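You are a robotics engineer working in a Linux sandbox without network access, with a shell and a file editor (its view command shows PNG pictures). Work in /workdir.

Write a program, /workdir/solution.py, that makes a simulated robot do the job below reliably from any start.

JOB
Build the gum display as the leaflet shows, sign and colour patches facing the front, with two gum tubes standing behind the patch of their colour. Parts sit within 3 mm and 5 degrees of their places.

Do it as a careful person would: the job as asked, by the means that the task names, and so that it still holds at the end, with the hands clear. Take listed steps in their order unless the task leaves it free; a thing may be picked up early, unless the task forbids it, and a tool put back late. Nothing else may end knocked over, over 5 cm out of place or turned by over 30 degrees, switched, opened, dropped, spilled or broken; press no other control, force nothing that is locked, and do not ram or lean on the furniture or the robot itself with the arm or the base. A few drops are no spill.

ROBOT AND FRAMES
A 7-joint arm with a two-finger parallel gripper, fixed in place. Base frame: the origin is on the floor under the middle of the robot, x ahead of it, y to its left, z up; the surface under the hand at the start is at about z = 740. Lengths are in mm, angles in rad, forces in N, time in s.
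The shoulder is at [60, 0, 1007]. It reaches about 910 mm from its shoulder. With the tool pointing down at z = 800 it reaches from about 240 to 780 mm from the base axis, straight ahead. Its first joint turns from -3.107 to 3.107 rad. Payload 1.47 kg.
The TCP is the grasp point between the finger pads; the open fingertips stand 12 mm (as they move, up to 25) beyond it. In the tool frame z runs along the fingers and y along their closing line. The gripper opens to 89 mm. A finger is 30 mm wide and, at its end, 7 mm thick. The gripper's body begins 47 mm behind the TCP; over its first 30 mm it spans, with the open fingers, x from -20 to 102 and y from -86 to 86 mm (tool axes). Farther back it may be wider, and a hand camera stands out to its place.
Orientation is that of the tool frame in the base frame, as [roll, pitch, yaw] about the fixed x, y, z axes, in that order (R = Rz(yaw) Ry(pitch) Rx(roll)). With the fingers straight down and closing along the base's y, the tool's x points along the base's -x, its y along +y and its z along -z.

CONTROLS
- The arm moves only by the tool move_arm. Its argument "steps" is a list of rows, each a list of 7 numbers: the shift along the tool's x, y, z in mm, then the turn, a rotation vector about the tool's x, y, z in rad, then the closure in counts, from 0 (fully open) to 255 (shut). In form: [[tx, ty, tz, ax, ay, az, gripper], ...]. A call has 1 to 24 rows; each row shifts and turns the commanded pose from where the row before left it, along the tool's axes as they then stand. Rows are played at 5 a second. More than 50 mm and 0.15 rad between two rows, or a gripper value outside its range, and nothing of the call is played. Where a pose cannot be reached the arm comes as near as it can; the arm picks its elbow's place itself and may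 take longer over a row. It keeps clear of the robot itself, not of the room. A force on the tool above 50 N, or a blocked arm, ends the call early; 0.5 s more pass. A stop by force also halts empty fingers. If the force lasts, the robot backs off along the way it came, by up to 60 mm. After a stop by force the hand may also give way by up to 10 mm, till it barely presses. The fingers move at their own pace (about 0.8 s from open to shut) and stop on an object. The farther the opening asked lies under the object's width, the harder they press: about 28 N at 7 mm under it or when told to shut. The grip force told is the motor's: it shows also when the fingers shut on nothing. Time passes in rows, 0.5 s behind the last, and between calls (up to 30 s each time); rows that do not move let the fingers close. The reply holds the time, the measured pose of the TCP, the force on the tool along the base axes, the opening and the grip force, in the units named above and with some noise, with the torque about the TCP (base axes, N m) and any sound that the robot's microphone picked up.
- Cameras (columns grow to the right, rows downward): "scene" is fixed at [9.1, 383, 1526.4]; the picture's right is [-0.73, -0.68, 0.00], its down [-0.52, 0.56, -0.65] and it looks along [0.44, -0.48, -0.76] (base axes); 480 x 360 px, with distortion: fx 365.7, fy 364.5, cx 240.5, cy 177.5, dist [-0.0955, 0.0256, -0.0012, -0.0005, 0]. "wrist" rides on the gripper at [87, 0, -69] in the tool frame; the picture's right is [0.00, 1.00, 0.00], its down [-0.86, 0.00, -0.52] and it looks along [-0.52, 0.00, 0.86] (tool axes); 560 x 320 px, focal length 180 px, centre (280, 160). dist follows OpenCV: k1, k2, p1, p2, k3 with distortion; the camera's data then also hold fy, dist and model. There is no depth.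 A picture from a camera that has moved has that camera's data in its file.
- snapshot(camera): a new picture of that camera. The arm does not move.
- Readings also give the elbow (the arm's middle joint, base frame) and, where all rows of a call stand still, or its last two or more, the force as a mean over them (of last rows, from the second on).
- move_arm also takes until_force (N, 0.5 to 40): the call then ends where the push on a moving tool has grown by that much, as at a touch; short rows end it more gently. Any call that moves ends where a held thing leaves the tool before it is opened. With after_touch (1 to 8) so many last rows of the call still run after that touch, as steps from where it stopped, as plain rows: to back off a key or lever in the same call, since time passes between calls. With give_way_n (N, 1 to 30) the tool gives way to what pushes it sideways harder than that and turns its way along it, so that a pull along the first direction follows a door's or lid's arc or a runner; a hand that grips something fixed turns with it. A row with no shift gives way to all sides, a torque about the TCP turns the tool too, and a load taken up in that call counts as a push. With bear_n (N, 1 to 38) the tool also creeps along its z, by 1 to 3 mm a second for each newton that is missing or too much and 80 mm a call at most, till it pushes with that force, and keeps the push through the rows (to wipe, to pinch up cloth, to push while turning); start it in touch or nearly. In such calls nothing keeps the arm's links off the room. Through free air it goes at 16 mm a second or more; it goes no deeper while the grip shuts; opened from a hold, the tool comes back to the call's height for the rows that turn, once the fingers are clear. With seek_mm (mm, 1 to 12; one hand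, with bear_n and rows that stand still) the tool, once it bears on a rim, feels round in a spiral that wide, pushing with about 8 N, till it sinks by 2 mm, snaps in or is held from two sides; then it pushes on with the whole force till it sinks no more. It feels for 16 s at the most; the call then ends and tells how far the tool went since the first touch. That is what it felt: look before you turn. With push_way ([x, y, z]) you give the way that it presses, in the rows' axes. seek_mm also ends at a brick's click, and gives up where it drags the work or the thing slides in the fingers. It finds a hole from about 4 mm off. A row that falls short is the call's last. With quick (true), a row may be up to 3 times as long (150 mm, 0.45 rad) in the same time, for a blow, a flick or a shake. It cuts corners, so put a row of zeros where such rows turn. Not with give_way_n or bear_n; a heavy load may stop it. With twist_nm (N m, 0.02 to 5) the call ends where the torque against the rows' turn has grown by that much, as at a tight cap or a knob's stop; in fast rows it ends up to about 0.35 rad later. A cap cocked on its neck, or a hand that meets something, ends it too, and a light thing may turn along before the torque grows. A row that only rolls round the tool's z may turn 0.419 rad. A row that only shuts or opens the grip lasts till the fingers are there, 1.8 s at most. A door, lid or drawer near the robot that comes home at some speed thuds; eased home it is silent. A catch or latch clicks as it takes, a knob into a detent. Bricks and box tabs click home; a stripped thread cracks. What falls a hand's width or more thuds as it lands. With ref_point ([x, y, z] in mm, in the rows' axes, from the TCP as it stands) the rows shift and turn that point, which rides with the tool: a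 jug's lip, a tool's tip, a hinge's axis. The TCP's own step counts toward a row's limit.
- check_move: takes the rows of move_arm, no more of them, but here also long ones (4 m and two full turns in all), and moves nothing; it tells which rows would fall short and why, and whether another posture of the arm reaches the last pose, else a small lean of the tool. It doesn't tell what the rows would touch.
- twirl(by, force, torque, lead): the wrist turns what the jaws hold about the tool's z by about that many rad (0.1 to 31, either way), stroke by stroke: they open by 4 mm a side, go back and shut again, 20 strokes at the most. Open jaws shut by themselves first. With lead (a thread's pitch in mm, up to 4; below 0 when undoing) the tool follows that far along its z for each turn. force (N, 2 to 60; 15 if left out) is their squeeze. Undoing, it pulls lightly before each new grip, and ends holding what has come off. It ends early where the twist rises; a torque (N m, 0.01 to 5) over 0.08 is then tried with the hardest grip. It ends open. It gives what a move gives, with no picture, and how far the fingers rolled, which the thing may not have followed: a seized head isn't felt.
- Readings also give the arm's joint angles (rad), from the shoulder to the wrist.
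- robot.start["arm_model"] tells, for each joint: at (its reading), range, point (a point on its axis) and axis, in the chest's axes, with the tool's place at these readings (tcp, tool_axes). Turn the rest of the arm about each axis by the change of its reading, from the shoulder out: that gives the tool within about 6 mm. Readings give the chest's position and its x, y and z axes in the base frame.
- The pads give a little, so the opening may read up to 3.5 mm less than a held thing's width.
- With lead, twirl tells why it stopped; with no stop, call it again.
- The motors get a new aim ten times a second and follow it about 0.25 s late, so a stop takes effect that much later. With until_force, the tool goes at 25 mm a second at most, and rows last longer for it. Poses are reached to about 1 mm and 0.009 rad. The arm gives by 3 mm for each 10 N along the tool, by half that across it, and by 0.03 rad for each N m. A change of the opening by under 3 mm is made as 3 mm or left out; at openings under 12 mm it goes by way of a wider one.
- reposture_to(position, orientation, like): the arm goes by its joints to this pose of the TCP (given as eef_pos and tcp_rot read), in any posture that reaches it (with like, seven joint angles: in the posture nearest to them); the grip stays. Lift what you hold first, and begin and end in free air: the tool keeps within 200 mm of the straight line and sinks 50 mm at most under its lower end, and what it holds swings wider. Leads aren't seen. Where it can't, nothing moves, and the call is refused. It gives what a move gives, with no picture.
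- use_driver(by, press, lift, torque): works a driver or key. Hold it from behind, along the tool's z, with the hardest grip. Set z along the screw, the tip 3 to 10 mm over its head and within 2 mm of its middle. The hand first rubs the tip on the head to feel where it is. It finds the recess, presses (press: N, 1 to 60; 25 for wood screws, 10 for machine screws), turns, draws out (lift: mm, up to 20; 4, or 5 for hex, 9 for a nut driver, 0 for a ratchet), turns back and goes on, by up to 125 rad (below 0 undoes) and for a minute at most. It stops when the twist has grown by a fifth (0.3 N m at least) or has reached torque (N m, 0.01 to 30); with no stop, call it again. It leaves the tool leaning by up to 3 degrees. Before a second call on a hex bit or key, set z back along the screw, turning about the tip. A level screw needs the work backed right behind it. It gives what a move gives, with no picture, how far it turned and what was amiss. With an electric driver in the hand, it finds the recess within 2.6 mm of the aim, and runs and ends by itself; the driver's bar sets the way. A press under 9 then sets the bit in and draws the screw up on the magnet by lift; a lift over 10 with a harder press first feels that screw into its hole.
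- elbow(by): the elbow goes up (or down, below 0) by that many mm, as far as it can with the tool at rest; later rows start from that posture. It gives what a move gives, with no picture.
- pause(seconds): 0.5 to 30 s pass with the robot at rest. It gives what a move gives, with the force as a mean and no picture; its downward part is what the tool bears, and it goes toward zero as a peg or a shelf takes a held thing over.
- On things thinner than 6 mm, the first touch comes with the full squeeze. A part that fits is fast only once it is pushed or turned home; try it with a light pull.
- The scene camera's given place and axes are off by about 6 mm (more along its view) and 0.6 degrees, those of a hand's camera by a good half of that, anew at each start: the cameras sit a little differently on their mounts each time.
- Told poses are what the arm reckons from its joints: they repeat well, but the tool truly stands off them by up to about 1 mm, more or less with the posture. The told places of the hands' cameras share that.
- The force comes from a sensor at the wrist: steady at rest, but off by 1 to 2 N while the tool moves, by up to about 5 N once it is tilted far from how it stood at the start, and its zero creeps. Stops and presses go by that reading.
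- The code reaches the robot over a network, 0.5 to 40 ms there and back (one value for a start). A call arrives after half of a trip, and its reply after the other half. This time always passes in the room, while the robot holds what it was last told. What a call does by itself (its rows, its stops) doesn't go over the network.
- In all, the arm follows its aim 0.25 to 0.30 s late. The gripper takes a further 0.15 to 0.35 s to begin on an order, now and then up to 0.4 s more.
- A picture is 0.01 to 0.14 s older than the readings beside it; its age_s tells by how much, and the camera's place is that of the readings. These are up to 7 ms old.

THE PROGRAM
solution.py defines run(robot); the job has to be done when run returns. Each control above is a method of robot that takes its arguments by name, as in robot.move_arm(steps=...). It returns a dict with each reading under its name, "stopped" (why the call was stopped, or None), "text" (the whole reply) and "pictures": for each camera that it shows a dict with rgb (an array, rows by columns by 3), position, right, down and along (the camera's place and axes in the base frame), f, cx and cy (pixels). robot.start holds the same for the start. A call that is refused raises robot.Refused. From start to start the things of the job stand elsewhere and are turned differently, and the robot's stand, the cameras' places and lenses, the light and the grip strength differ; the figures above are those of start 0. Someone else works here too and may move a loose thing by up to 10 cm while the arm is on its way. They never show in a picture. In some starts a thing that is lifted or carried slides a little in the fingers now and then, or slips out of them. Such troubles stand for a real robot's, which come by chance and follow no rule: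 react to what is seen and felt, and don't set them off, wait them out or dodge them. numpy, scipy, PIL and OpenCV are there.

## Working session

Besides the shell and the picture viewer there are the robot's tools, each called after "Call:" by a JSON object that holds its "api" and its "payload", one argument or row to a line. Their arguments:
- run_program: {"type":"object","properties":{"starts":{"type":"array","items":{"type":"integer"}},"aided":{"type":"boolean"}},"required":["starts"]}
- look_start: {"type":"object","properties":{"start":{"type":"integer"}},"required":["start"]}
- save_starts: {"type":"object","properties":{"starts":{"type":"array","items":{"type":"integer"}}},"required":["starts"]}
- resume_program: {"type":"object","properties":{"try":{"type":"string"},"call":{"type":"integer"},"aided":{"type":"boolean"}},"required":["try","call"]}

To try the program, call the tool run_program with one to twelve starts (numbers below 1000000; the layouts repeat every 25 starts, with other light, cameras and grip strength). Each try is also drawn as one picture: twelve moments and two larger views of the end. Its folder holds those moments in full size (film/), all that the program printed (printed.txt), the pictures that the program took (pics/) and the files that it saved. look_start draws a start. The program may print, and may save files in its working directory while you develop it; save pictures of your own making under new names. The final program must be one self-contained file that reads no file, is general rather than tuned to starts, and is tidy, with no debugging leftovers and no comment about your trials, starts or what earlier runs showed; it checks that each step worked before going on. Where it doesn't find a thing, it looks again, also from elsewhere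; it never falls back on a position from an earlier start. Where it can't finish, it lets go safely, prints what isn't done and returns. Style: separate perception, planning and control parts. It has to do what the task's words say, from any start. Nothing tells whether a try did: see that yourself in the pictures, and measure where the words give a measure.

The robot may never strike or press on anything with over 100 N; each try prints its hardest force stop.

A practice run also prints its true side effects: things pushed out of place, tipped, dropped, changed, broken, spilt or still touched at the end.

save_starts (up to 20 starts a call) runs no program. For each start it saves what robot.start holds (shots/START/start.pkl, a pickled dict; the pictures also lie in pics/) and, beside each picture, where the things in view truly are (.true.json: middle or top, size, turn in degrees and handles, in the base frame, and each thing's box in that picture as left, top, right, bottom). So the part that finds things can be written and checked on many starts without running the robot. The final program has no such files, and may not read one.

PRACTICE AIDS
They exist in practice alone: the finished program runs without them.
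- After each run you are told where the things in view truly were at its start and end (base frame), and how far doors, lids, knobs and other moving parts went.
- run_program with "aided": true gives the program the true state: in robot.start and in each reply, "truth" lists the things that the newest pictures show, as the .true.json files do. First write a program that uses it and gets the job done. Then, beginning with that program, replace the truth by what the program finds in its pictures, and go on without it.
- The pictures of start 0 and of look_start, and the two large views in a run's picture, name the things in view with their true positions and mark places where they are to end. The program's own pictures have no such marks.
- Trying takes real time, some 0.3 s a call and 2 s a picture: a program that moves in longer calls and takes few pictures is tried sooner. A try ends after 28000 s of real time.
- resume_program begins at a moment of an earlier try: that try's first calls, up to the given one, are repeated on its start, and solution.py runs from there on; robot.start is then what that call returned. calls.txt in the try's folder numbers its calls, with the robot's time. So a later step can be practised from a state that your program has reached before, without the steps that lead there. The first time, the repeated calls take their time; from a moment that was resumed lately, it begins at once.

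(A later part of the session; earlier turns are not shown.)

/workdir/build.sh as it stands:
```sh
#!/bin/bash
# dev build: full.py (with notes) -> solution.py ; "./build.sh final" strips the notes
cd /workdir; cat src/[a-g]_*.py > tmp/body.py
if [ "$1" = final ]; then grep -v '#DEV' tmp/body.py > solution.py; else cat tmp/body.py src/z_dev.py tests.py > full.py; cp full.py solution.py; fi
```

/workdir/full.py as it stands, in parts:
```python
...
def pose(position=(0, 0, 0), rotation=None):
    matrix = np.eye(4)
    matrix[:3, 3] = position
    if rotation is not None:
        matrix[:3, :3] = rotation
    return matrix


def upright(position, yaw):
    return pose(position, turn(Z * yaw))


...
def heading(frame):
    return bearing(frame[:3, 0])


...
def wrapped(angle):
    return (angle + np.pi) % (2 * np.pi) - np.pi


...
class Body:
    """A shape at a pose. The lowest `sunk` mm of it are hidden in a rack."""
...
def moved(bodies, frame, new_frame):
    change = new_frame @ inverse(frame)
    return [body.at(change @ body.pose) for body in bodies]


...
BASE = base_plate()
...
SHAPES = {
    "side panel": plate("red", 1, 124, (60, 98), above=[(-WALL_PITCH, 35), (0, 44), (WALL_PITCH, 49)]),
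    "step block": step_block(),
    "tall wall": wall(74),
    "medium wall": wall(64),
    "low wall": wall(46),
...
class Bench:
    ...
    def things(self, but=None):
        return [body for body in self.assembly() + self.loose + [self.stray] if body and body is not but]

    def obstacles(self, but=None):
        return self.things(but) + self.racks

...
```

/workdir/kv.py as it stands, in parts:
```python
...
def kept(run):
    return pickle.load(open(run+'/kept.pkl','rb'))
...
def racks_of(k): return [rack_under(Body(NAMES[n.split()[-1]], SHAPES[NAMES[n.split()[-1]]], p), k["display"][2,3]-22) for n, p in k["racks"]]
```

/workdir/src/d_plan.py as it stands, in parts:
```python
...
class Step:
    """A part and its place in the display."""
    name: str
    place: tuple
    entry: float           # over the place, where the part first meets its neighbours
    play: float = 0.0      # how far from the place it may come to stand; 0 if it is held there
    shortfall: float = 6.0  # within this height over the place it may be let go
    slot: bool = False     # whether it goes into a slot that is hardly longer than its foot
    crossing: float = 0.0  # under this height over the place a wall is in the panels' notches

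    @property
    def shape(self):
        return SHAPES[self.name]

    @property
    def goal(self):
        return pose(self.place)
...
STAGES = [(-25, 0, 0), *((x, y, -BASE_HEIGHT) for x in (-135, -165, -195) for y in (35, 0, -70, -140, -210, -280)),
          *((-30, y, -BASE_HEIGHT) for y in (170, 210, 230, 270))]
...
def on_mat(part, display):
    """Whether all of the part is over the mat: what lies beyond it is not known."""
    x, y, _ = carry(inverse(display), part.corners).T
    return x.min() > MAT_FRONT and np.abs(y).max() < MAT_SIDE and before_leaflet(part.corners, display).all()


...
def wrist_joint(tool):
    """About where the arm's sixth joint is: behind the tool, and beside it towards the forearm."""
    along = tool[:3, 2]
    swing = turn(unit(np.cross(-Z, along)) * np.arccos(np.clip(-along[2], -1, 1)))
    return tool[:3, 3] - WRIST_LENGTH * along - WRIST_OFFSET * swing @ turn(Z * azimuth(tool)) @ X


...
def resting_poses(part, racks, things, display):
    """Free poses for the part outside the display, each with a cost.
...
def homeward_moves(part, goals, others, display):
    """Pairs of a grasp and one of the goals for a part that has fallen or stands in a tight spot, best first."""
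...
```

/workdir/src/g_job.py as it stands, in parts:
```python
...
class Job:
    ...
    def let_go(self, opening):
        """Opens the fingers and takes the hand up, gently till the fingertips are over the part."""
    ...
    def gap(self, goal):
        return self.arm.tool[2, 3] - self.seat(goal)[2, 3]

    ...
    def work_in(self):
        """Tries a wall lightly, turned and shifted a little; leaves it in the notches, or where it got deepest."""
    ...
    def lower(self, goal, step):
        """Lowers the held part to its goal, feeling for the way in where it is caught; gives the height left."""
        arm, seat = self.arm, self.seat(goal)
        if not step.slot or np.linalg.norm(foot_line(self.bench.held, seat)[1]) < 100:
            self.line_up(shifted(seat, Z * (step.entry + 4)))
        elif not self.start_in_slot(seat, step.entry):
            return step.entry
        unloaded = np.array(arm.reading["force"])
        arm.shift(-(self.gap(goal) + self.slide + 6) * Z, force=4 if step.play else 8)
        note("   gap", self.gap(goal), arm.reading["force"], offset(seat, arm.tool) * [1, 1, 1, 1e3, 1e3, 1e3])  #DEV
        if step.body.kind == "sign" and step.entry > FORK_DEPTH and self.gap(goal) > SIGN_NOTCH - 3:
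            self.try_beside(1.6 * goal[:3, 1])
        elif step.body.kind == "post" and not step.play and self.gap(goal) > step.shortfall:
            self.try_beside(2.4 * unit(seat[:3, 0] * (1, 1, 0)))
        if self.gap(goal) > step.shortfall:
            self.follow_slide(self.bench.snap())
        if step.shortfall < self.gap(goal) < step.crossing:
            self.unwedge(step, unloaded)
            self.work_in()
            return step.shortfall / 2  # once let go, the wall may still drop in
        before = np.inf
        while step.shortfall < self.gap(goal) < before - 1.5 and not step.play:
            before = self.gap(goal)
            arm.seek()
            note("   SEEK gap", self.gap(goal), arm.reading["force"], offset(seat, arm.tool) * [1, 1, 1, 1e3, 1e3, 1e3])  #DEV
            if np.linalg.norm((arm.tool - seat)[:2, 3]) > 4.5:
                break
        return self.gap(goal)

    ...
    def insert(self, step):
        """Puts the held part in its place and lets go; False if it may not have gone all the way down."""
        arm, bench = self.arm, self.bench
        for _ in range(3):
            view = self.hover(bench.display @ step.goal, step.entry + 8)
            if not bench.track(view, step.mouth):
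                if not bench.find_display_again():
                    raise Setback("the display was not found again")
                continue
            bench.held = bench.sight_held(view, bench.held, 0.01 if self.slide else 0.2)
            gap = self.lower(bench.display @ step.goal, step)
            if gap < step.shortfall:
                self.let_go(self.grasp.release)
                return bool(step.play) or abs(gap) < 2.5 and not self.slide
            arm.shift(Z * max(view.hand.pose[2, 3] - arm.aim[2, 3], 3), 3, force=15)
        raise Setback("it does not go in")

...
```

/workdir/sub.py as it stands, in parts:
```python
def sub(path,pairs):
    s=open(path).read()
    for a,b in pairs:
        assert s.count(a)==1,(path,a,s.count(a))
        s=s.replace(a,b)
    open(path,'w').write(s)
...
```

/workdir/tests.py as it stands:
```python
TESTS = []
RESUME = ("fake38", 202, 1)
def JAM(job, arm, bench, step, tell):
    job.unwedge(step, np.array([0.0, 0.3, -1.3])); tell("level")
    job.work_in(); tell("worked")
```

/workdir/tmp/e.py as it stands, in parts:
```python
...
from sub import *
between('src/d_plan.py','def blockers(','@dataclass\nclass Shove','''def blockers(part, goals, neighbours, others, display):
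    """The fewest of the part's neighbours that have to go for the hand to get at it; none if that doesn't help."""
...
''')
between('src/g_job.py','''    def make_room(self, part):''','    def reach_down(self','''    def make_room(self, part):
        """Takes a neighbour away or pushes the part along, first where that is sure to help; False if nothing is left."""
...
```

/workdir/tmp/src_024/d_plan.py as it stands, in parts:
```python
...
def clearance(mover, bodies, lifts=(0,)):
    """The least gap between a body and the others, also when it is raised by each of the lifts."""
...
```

```bash
cd /workdir; export OMP_NUM_THREADS=1 OPENBLAS_NUM_THREADS=1; python3 - <<'E'
from sub import *
sub('src/g_job.py', [("""            self.work_in()
            return step.shortfall / 2  # once let go, the wall may still drop in
""", """            self.work_in()
            return self.gap(goal)
"""), ("""            if gap < step.shortfall:
                self.let_go(self.grasp.release)
""", """            if gap < max(step.shortfall, step.crossing):
                self.let_go(self.grasp.release)
""")])
sub('src/d_plan.py', [("# under this height over the place a wall is in the panels' notches", "# the same for a wall that was eased up to the panels' notches and may drop in")])
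E
echo 'TESTS = []' > tests.py; ./build.sh; sed -n '/^def resting_poses/,/^def within_grasp/p' src/d_plan.py; sed -n '/    def move_aside/,/    def take(/p;/    def pick(/,/    def make_room/p' src/g_job.py; sed -n '/^def roomy_moves/,/^def grasps_in_place/p' src/d_plan.py;  cat runs/069_start1043/printed.txt | head -30; ls t_43* 2>/dev/null
```

```text
def resting_poses(part, racks, things, display):
    """Free poses for the part outside the display, each with a cost.

    Upright is best, and a lopsided part turned as in the display, since the wrist can't give it half a turn.
    Next comes a half-way stop: on another side or, for a plate, where it can be tipped up. Last, as it lies."""
    slots = [rack.pose @ spin for rack in racks if rack.kind == part.kind for spin in (pose(), HALF_TURN)]
    stages = [display @ upright(stage, yaw) for stage in STAGES for yaw in np.arange(8) * np.pi / 4]
    if not part.shape.period:
        stages += [shifted(rack.pose, RACK_DEPTH * Z) for rack in racks if rack.kind != "post"]
    per_turn = 2.5 * (part.shape.period > np.pi)
    options = [(cost + per_turn * abs(wrapped(heading(home) - heading(display))), home, pose())
               for cost, homes in ((0, slots), (0.5, stages)) for home in homes]
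    if not part.stands and part.shape.thin:
        yield from tipping_places(part, racks, things, display)
    elif not part.stands:
        quarters = [part.shape.turned(np.eye(3)[GRIPS[part.kind].axis] * side * np.pi / 2) for side in (-1, 1)]
        options += [(HALF_WAY, stage, quarter) for stage in stages for quarter in quarters
                    if abs(quarter[2, :3] @ part.pose[2, :3]) < 0.7]
    if not part.stands:
        lying = pose((0, 0, 0), turn(levelling(part.pose)) @ part.pose[:3, :3]) @ pose(-part.shape.middle)
        options += [(AS_IT_LIES, stage, lying) for stage in stages]
    for cost, home, attitude in options:
        body = part.at(home @ attitude)
        body = part.at(shifted(body.pose, Z * (home[2, 3] - body.corners[:, 2].min())))
        others = things if any(home is slot for slot in slots) else things + racks
        distance = np.linalg.norm(body.centre - part.centre)
        if on_mat(body, display) and (distance > 20 or not part.stands) and clearance(body, others, [6 * Z]) > 3:
            yield cost + distance / 300 + (30 - clearance(body, others, [30 * Z], 30)) / 15, body.pose


def floors_round(part, others, display):
    """The heights to which fingertips may go down beside the part: to what it rests on, and to the tops close by."""
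    lowest, levels = part.corners[:, 2].min(), display[2, 3] - BASE_HEIGHT + LEVELS
    tops = {round(body.corners[:, 2].max(), 1) for body in others if clearance(part, [body]) < 15}
    return [levels[levels < lowest + 3].max(initial=lowest),
            *sorted(top for top in tops if lowest + 3 < top < part.corners[:, 2].max() - 4)[:2]]


def homeward_moves(part, goals, others, display):
    """Pairs of a grasp and one of the goals for a part that has fallen or stands in a tight spot, best first."""
    floors = floors_round(part, others, display)
    grasps, options = [grasp for floor in floors for grasp in side_grasps(part, floor)], []
    if part.shape.thin:
        grasps += [grasp for floor in floors for grasp in skewed_grasps(part, floor, others)]
    elif part.stands:
        grasps += rolled_grasps(part)
        grasps = [(cost + spin_cost, grasp) for cost, plain in grasps for spin_cost, grasp in spun(plain)]
    for cost, grasp in grasps:
        room = arm_room(grasp.tool, grasp.opening, others, display)
        if room > 0.3 and hand_room(grasp.tool, grasp.opening, [part]) > 2 and closes_freely(grasp, others):
            cost += strain(grasp.tool) + crowding(room) * (1 if part.stands else 0.3)
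            options += [(cost + goal_cost + strain(goal @ grasp.hold), grasp, goal)
                        for goal_cost, goal in goals if (goal @ grasp.hold)[2, 2] < 0.05]
    for _, grasp, goal in cheapest_first(options):
        if arm_room(goal @ grasp.hold, grasp.opening, others, display) > 4:
            yield grasp, goal


def within_grasp(part, goals, others, display):
    def pick(self, part, step):
        """Takes the part or, if it is hemmed in, its twin; where neither can be done, moves it or a neighbour."""
        bench = self.bench
        if self.take_for(step, part):
            return
        self.arm.unwind()
        if part.flat and self.tip_up(part) or self.move_aside(part) or self.tip_up(part):
            raise Setback("it had to be moved before it could be taken the right way")
        twins = [body for body in bench.loose if body.name == part.name and body is not part]
        if not over_base(part, bench.display) and any(self.take_for(step, twin) for twin in twins):
            return
        if self.make_room(part):
            raise Setback("room had to be made round it")
        raise Trouble(f"the hand has no room to take the {part.name}")

    def free_places(self, part):
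        """Where the part may be put down; one that has been set aside already is not put down just as it lies."""
        places = resting_poses(part, self.bench.racks, self.bench.things(part), self.bench.display)
        return [(cost, goal) for cost, goal in places if (cost < AS_IT_LIES or not self.was_set_aside(part))
                and all(np.linalg.norm((goal - other)[:3, 3]) > 15 for other in self.blocked)]

    def was_set_aside(self, part):
        return any(np.linalg.norm(part.position - place) < 15 for place in self.set_aside)

    def make_room(self, part):
    def move_aside(self, part, wanted=None, clearing=None):
        """Sets the part down at a free place, upright if it can; for a wanted part's sake, far from it and the base."""
        bench, goals = self.bench, self.free_places(part)
        if wanted:
            base = bench.assembly()[0]
            goals = [(cost - clearance(base, [part.at(goal)], reach=150) / 50, goal) for cost, goal in goals
                     if clearance(wanted, [part.at(goal)], reach=70) == 70
                     and not (clearing and clearing.hindered_by(part.at(goal)))]
        move = self.first_reachable(part, homeward_moves(part, goals, bench.obstacles(part), bench.display), 20)
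        if move:
            self.take(part, move[0])
            self.set_down(move[1])
            self.set_aside.append(move[1][:3, 3])
        return bool(move)

    def take(self, part, grasp):
def roomy_moves(part, grip, goal, others, mount):
    """Pairs of a grasp and the goal that leave the hand room where the part stands and at its goal, best first."""
    here, there = nearby(others, part.position), nearby(others, goal[:3, 3])
    fitting, options = [], []
    for cost, grasp in top_grasps(part, grip):
        tool = goal @ grasp.hold
        room = hand_room(tool, grasp.release, there)
        if room > 1 and in_sight(tool, mount, there) and clearance(hand(grasp.tool, grasp.opening), [part]) > 1.5:
            fitting.append((cost + crowding(room), grasp))
            grasp.rooms = room  #DEV
    for cost, plain in cheapest_first(fitting)[:None if part.shape.period else 25]:
        for spin_cost, grasp in spun(plain):
            if (room := hand_room(grasp.tool, grasp.opening, here)) > 1:
                options.append((cost + spin_cost + crowding(room), grasp))
                grasp.rooms = np.array([np.ravel(plain.rooms)[0], room])  #DEV
    return [(grasp, goal) for _, grasp in cheapest_first(options)]


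def grasps_in_place(part, grip, others):
lane divider: it slipped out of the fingers
lane divider: the fingers did not close on it
lane divider: room had to be made round it
lane divider: room had to be made round it
lane divider: room had to be made round it
lane divider: room had to be made round it
lane divider: room had to be made round it
lane divider: room had to be made round it
lane divider: it had to be moved before it could be taken the right way
lane divider: things have been moved
lane divider: things have been moved
lane divider: it had to be moved before it could be taken the right way
lane divider: it had to be moved before it could be taken the right way
lane divider: it had to be moved before it could be taken the right way
lane divider: it had to be moved before it could be taken the right way
lane divider: it had to be moved before it could be taken the right way
lane divider: it had to be moved before it could be taken the right way
lane divider: it had to be moved before it could be taken the right way
lane divider: it had to be moved before it could be taken the right way
lane divider: it had to be moved before it could be taken the right way
lane divider: it had to be moved before it could be taken the right way
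lane divider: it had to be moved before it could be taken the right way
lane divider: it had to be moved before it could be taken the right way
lane divider: it had to be moved before it could be taken the right way
lane divider: it had to be moved before it could be taken the right way
lane divider: it had to be moved before it could be taken the right way
lane divider: it had to be moved before it could be taken the right way
lane divider: it had to be moved before it could be taken the right way
lane divider: it had to be moved before it could be taken the right way
lane divider: it had to be moved before it could be taken the right way
```

```bash
cd /workdir; export OMP_NUM_THREADS=1 OPENBLAS_NUM_THREADS=1; sed -n '/^def wrist_angle/,/^def between/p;/^def wrist_joint/,/^def arm_room/p' src/d_plan.py; sed -n '/    def reaches/,/    def unwind/p' src/e_arm.py; cat > t_43.py <<'E'
from kv import *
import sys
for st in ('1018','1003','1010'):
    run=glob.glob(f'runs/06*_start{st}')[0]; K=kept(run)
    k=next(K[n] for n in sorted(K) if len(K[n]['built'])==7 and K[n]['held'])
    D=k['display']; base=Body('base',BASE,pose(),-5)
    built=moved([base]+[Body(a,SHAPES[a],p,s) for a,p,s in k['built']],pose(),D)
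    loose=[Body(a,SHAPES[a],p,s) for a,p,s in k['loose']]; racks=racks_of(k)
    class Bn(Bench):
        def __init__(s): pass
    b=Bn(); b.display=D; b.built=[Body(a,SHAPES[a],p,s) for a,p,s in k['built']]; b.loose=loose; b.racks=racks; b.stray=None; b.held=None
    for yaw in (np.pi, 2.4, -2.4):
        free=[s for s in STAGES[1:] if clearance(Body('lane divider',SHAPES['lane divider'],D@upright(s,yaw)), b.things(), reach=20)>10 and on_mat(Body('lane divider',SHAPES['lane divider'],D@upright(s,yaw)),D)]
        part=Body('lane divider',SHAPES['lane divider'],D@upright(free[0],yaw))
        goals=list(resting_poses(part,racks,b.things(),D)); out=[]
        for g,goal in islice(homeward_moves(part,goals,b.obstacles(),D),8):
            out.append((round(wrapped(heading(goal)-heading(D)),1), round(float(wrist_joint(g.tool)),1), round(float(wrist_joint(goal@g.hold)),1)))
        print(st,round(yaw,1),free[0],out)
E
python3 t_43.py
```

```text
def wrist_angle(tool):
    """Roughly where the last joint stands with the tool at this pose."""
    return wrapped(np.pi + azimuth(tool) - tool_yaw(tool))


def between(start, end, shares):
def wrist_joint(tool):
    """About where the arm's sixth joint is: behind the tool, and beside it towards the forearm."""
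    along = tool[:3, 2]
    swing = turn(unit(np.cross(-Z, along)) * np.arccos(np.clip(-along[2], -1, 1)))
    return tool[:3, 3] - WRIST_LENGTH * along - WRIST_OFFSET * swing @ turn(Z * azimuth(tool)) @ X


def strain(tool):
    """A cost for how far the tool is from pointing down, and the wrist from a handy distance to the shoulder."""
    distance = np.linalg.norm(wrist_joint(tool) - SHOULDER)
    return np.arccos(np.clip(-tool[2, 2], -1, 1)) ** 2 + (max(220 - distance, distance - 590, 0) / 40) ** 2


def arm_room(tool, opening, bodies, display):
    def reaches(self, *poses):
        """Whether the tool can go to these poses, one after another, with some reach to spare."""
        path, poses = [], tuple(shifted(target, 4 * unit(target[:3, 3] * (1, 1, 0))) for target in poses)
        for before, after in zip((self.aim,) + poses, poses):
            path += between(before, after, np.linspace(0, 1, 1 + min(3, MOST_ROWS // len(poses)))[1:])
        with suppress(Setback):
            return "every row is in reach" in self.order(self.robot.check_move, steps=self.rows(path)[0])["text"]
        return False

    def unwind(self):
Traceback (most recent call last):
  File "/workdir/t_43.py", line 13, in <module>
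    free=[s for s in STAGES[1:] if clearance(Body('lane divider',SHAPES['lane divider'],D@upright(s,yaw)), b.things(), reach=20)>10 and on_mat(Body('lane divider',SHAPES['lane divider'],D@upright(s,yaw)),D)]
                                                                                                           ~~~~~~~~^^
  File "/workdir/full.py", line 2019, in things
    return [body for body in self.assembly() + self.loose + [self.stray] if body and body is not but]
                             ~~~~~~~~~~~~~^^
  File "/workdir/full.py", line 2016, in assembly
    return [] if self.display is None else moved([self.base] + self.built, pose(), self.display)
                                                  ^^^^^^^^^
AttributeError: 'Bn' object has no attribute 'base'
```

```bash
cd /workdir; export OMP_NUM_THREADS=1 OPENBLAS_NUM_THREADS=1; sed -i 's/b=Bn(); b.display=D;/b=Bn(); b.base=base; b.display=D;/; s/round(float(wrist_joint(g.tool)),1), round(float(wrist_joint(goal@g.hold)),1)/round(float(wrist_angle(g.tool)),1), round(float(wrist_angle(goal@g.hold)),1)/; s/round(wrapped(heading(goal)-heading(D)),1)/round(float(wrapped(heading(goal)-heading(D))),1)/' t_43.py; python3 t_43.py; sed -n '/^def route/,/^@dataclass/p;/^def between/,/^def way_out/p;/^def top_grasps/,/^def spun/p' src/d_plan.py
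```

```text
1018 3.1 (-165, 35, -22.0) [(0.8, -0.0, 2.2), (0.8, -0.0, 2.3), (0.8, -0.0, 2.3), (0.8, -0.0, 2.2), (0.8, -0.0, 2.3), (0.8, -0.0, 2.3), (0.8, -0.0, 2.3), (0.8, -0.0, 2.2)]
1018 2.4 (-135, 35, -22.0) [(0.0, -2.4, -0.0), (0.0, -2.4, -0.0), (0.0, -2.4, -0.0), (0.0, -2.4, -0.0), (0.0, -2.4, -0.0), (0.0, -2.4, -0.1), (0.0, -2.4, -0.1), (0.0, -2.4, -0.0)]
1018 -2.4 (-135, 35, -22.0) [(0.0, 2.4, -0.0), (0.0, 2.4, -0.0), (0.0, 2.4, -0.0), (0.0, 2.3, -0.0), (0.0, 2.3, -0.0), (0.0, 2.4, -0.1), (0.0, 2.4, -0.1), (0.0, 2.3, -0.0)]
1003 3.1 (-165, 35, -22.0) [(0.8, -0.2, 2.1), (0.8, -0.2, 2.1), (0.8, -0.2, 2.2), (0.8, -0.2, 2.0), (0.8, -0.2, 2.1), (0.8, -0.2, 2.1), (0.8, -0.2, 2.0), (0.8, -0.2, 2.1)]
1003 2.4 (-135, 35, -22.0) [(0.0, -2.5, -0.2), (0.0, -2.5, -0.3), (0.0, -2.5, -0.6), (0.0, -2.5, -0.2), (0.0, -2.5, -0.3), (0.0, -2.5, -0.3), (0.8, 0.6, 2.1), (0.8, 0.6, 2.1)]
1003 -2.4 (-135, 35, -22.0) [(0.0, 2.2, -0.2), (0.0, 2.2, -0.2), (0.0, 2.2, -0.2), (0.0, 2.2, -0.3), (0.0, 2.2, -0.3), (0.0, 2.2, -0.3), (0.0, 2.1, -0.2), (0.0, 2.1, -0.2)]
1010 3.1 (-165, 35, -22.0) [(0.8, -0.2, 2.0), (0.8, -0.2, 2.1), (0.8, -0.2, 2.1), (0.8, -0.2, 2.0), (0.8, -0.2, 2.1), (0.8, -0.2, 2.1), (0.8, -0.2, 2.1), (0.8, -0.2, 2.1)]
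1010 2.4 (-135, 35, -22.0) [(0.8, 0.5, 2.0), (0.8, 0.5, 2.0), (0.8, 0.5, 2.0), (0.8, 0.5, 2.1), (0.8, 0.5, 2.1), (0.8, 0.5, 2.1), (0.8, 0.5, 2.0), (0.8, 0.5, 2.0)]
1010 -2.4 (-135, 35, -22.0) [(0.0, 2.2, -0.2), (0.0, 2.2, -0.2), (0.0, 2.2, -0.2), (0.0, 2.2, -0.2), (0.0, 2.2, -0.2), (0.0, 2.2, -0.3), (0.0, 2.2, -0.3), (0.0, 2.1, -0.2)]
def between(start, end, shares):
    """Poses on the straight way between two, with the turn that keeps the wrist off its stop."""
    spin = wrapped(azimuth(end) - azimuth(start)) + wrist_angle(start) - wrist_angle(end)
    rest = Rotation.from_matrix(start[:3, :3].T @ turn(-Z * spin) @ end[:3, :3]).as_rotvec()
    return [pose(start[:3, 3] + share * (end[:3, 3] - start[:3, 3]),
                 turn(Z * spin * share) @ start[:3, :3] @ turn(rest * share)) for share in shares]


def way(start, end, stride, swing=0.14):
    """Even steps from one pose to another, none longer than the stride or the swing."""
    first = offset(start, between(start, end, [0.01])[0]) * 100
    count = int(max(np.linalg.norm(first[:3]) / stride, 1.1 * np.linalg.norm(first[3:]) / swing)) + 1
    shares = np.arange(1, count + 1) / count
    if count > 2 and stride > 15:
        shares = np.r_[0.25 / count, 0.9 / count, (np.arange(1, count - 1) + 0.8) / count, 1 - 0.3 / count, 1]
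    return between(start, end, shares)


def way_out(tool):
def route(start, end, load, bodies, floor, berth):
    """Up, across and down, no higher than the load (bodies in the tool's frame) needs to pass over all.

    It passes over the floor, and over every body that comes within the berth of it."""
    tools = [start] + way(start, end, 15.0)
    cloud = np.vstack([carry(body.pose, body.shape.skin[::5]) for body in load] + [body.corners for body in load])
    points = np.array([carry(tool, cloud) for tool in tools])
    ground = np.full(points.shape[:2], floor)
    for body in bodies:
        sides = ConvexHull(body.corners[:, :2]).equations
        near = (points[..., :2] @ sides[:, :2].T + sides[:, 2]).max(axis=-1) < berth
        ground[near] = np.maximum(ground[near], body.corners[:, 2].max())
    rises = np.maximum((ground + HEADROOM - points[..., 2]).max(axis=1), 0)
    stops = [0] * int(rises[0] > 1) + summits(rises, 0, len(tools) - 1) + [-1] * int(rises[-1] > 1)
    return [shifted(tools[stop], Z * rises[stop]) for stop in stops] + [end]


@dataclass
def top_grasps(part, grip):
    """The grip's ways to take the part, each with a cost."""
    width = part.shape.size[grip.axis]
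    for picks in product(*map(enumerate, (grip.spots, grip.depths, grip.leans, grip.spins, (0, np.pi)))):
        ranks, (along, depth, lean, spin, side) = zip(*picks)
        yaw = spin + side + np.pi / 2 * (1 + grip.axis)
        spot = along * (X if part.shape.period > np.pi else tool_turn(yaw)[:, 0])
        spot[2] = part.shape.top(spot[None])[0] - depth
        hold = pose(spot, tool_turn(yaw, lean)) @ pose(-Z * fingertip(width))
        yield np.dot(ranks, (1.5, 1.2, 1, 0.3, 0.1)), Grasp(part, hold, width, depth, grip.berth, grip.gap)


def spun(grasp):
```

```bash
cd /workdir; export OMP_NUM_THREADS=1 OPENBLAS_NUM_THREADS=1; echo 'TESTS = []' > tests.py; ./build.sh final; python3 t_unused.py; grep -n "note(\|DEV\|open(" solution.py; awk 'length>120' solution.py; python3 -c "import ast;ast.parse(open('solution.py').read())"; cp solution.py tmp/final_076.py; rm -rf tmp/src_076; cp -r src tmp/src_076; diff tmp/final_069.py solution.py
```

```text
once: ['__len__']
UNDEFINED top self
UNDEFINED top points
UNDEFINED top up
UNDEFINED top normals
UNDEFINED top levels
1256a1257
>     crossing: float = 0.0  # the same for a wall that was eased up to the panels' notches and may drop in
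1284,1286c1285,1287
<             Step("tall wall", (WALL_PITCH, 0, 0), 81),
<             Step("medium wall", (0, 0, 0), 66),
<             Step("low wall", (-WALL_PITCH, 0, 0), 52),
---
>             Step("tall wall", (WALL_PITCH, 0, 0), 81, crossing=47),
>             Step("medium wall", (0, 0, 0), 66, crossing=37),
>             Step("low wall", (-WALL_PITCH, 0, 0), 52, crossing=32),
1626,1627c1627,1628
<     Upright is best. Next comes a half-way stop: on another side or, for a plate, where it can be tipped up.
<     Last, as it lies."""
---
>     Upright is best, and a lopsided part turned as in the display, since the wrist can't give it half a turn.
>     Next comes a half-way stop: on another side or, for a plate, where it can be tipped up. Last, as it lies."""
1632c1633,1635
<     options = [(0, slot, pose()) for slot in slots] + [(0.5, stage, pose()) for stage in stages]
---
>     per_turn = 2.5 * (part.shape.period > np.pi)
>     options = [(cost + per_turn * abs(wrapped(heading(home) - heading(display))), home, pose())
>                for cost, homes in ((0, slots), (0.5, stages)) for home in homes]
2595a2599,2630
>     def unwedge(self, step, unloaded):
>         """Levels a wall that was caught at one end and has swung in the fingers, so that it presses on the panels."""
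>         arm, display = self.arm, self.bench.display
>         arm.rest(3)
>         low_end = display[:3, 1] * np.sign((arm.reading["force"] - unloaded) @ display[:3, 1])
>         pivot = carry(display, step.mouth) - SLOT_Y * low_end
>         for _ in range(6):
>             wedged = (arm.reading["force"] - unloaded) @ low_end > 0.8
>             arm.feel(swung(arm.aim, pivot, 0.013 * np.cross(low_end, Z)), stride=1, force=15)
>             arm.rest(3)
>             if not wedged:
>                 return
> 
>     def work_in(self):
>         """Tries a wall lightly, turned and shifted a little; leaves it in the notches, or where it got deepest."""
>         arm, back = self.arm, self.bench.display[:3, 0]
>         raised, heights = shifted(arm.aim, 3.5 * Z), []
>         starts = [shifted(swung(raised, raised[:3, 3], spin * Z), shift * back)
>                   for spin, shift in ((0.013, 0), (-0.013, 0), (0, 1.2), (0, -1.2))]
> 
>         def enters(start):
>             arm.shift(Z * (raised[2, 3] - arm.aim[2, 3]), 1, force=15)
>             arm.feel(start, stride=1, force=15)
>             return arm.shift(-12 * Z, 0.7, force=2.5)
> 
>         for start in starts:
>             if enters(start):
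>                 arm.shift(-45 * Z, force=8)
>                 return
>             heights.append(arm.tool[2, 3])
>         enters(starts[np.argmin(heights)])
> 
2602a2638
>         unloaded = np.array(arm.reading["force"])
2609a2646,2649
>         if step.shortfall < self.gap(goal) < step.crossing:
>             self.unwedge(step, unloaded)
>             self.work_in()
>             return self.gap(goal)
2650c2690
<             if gap < step.shortfall:
---
>             if gap < max(step.shortfall, step.crossing):
```

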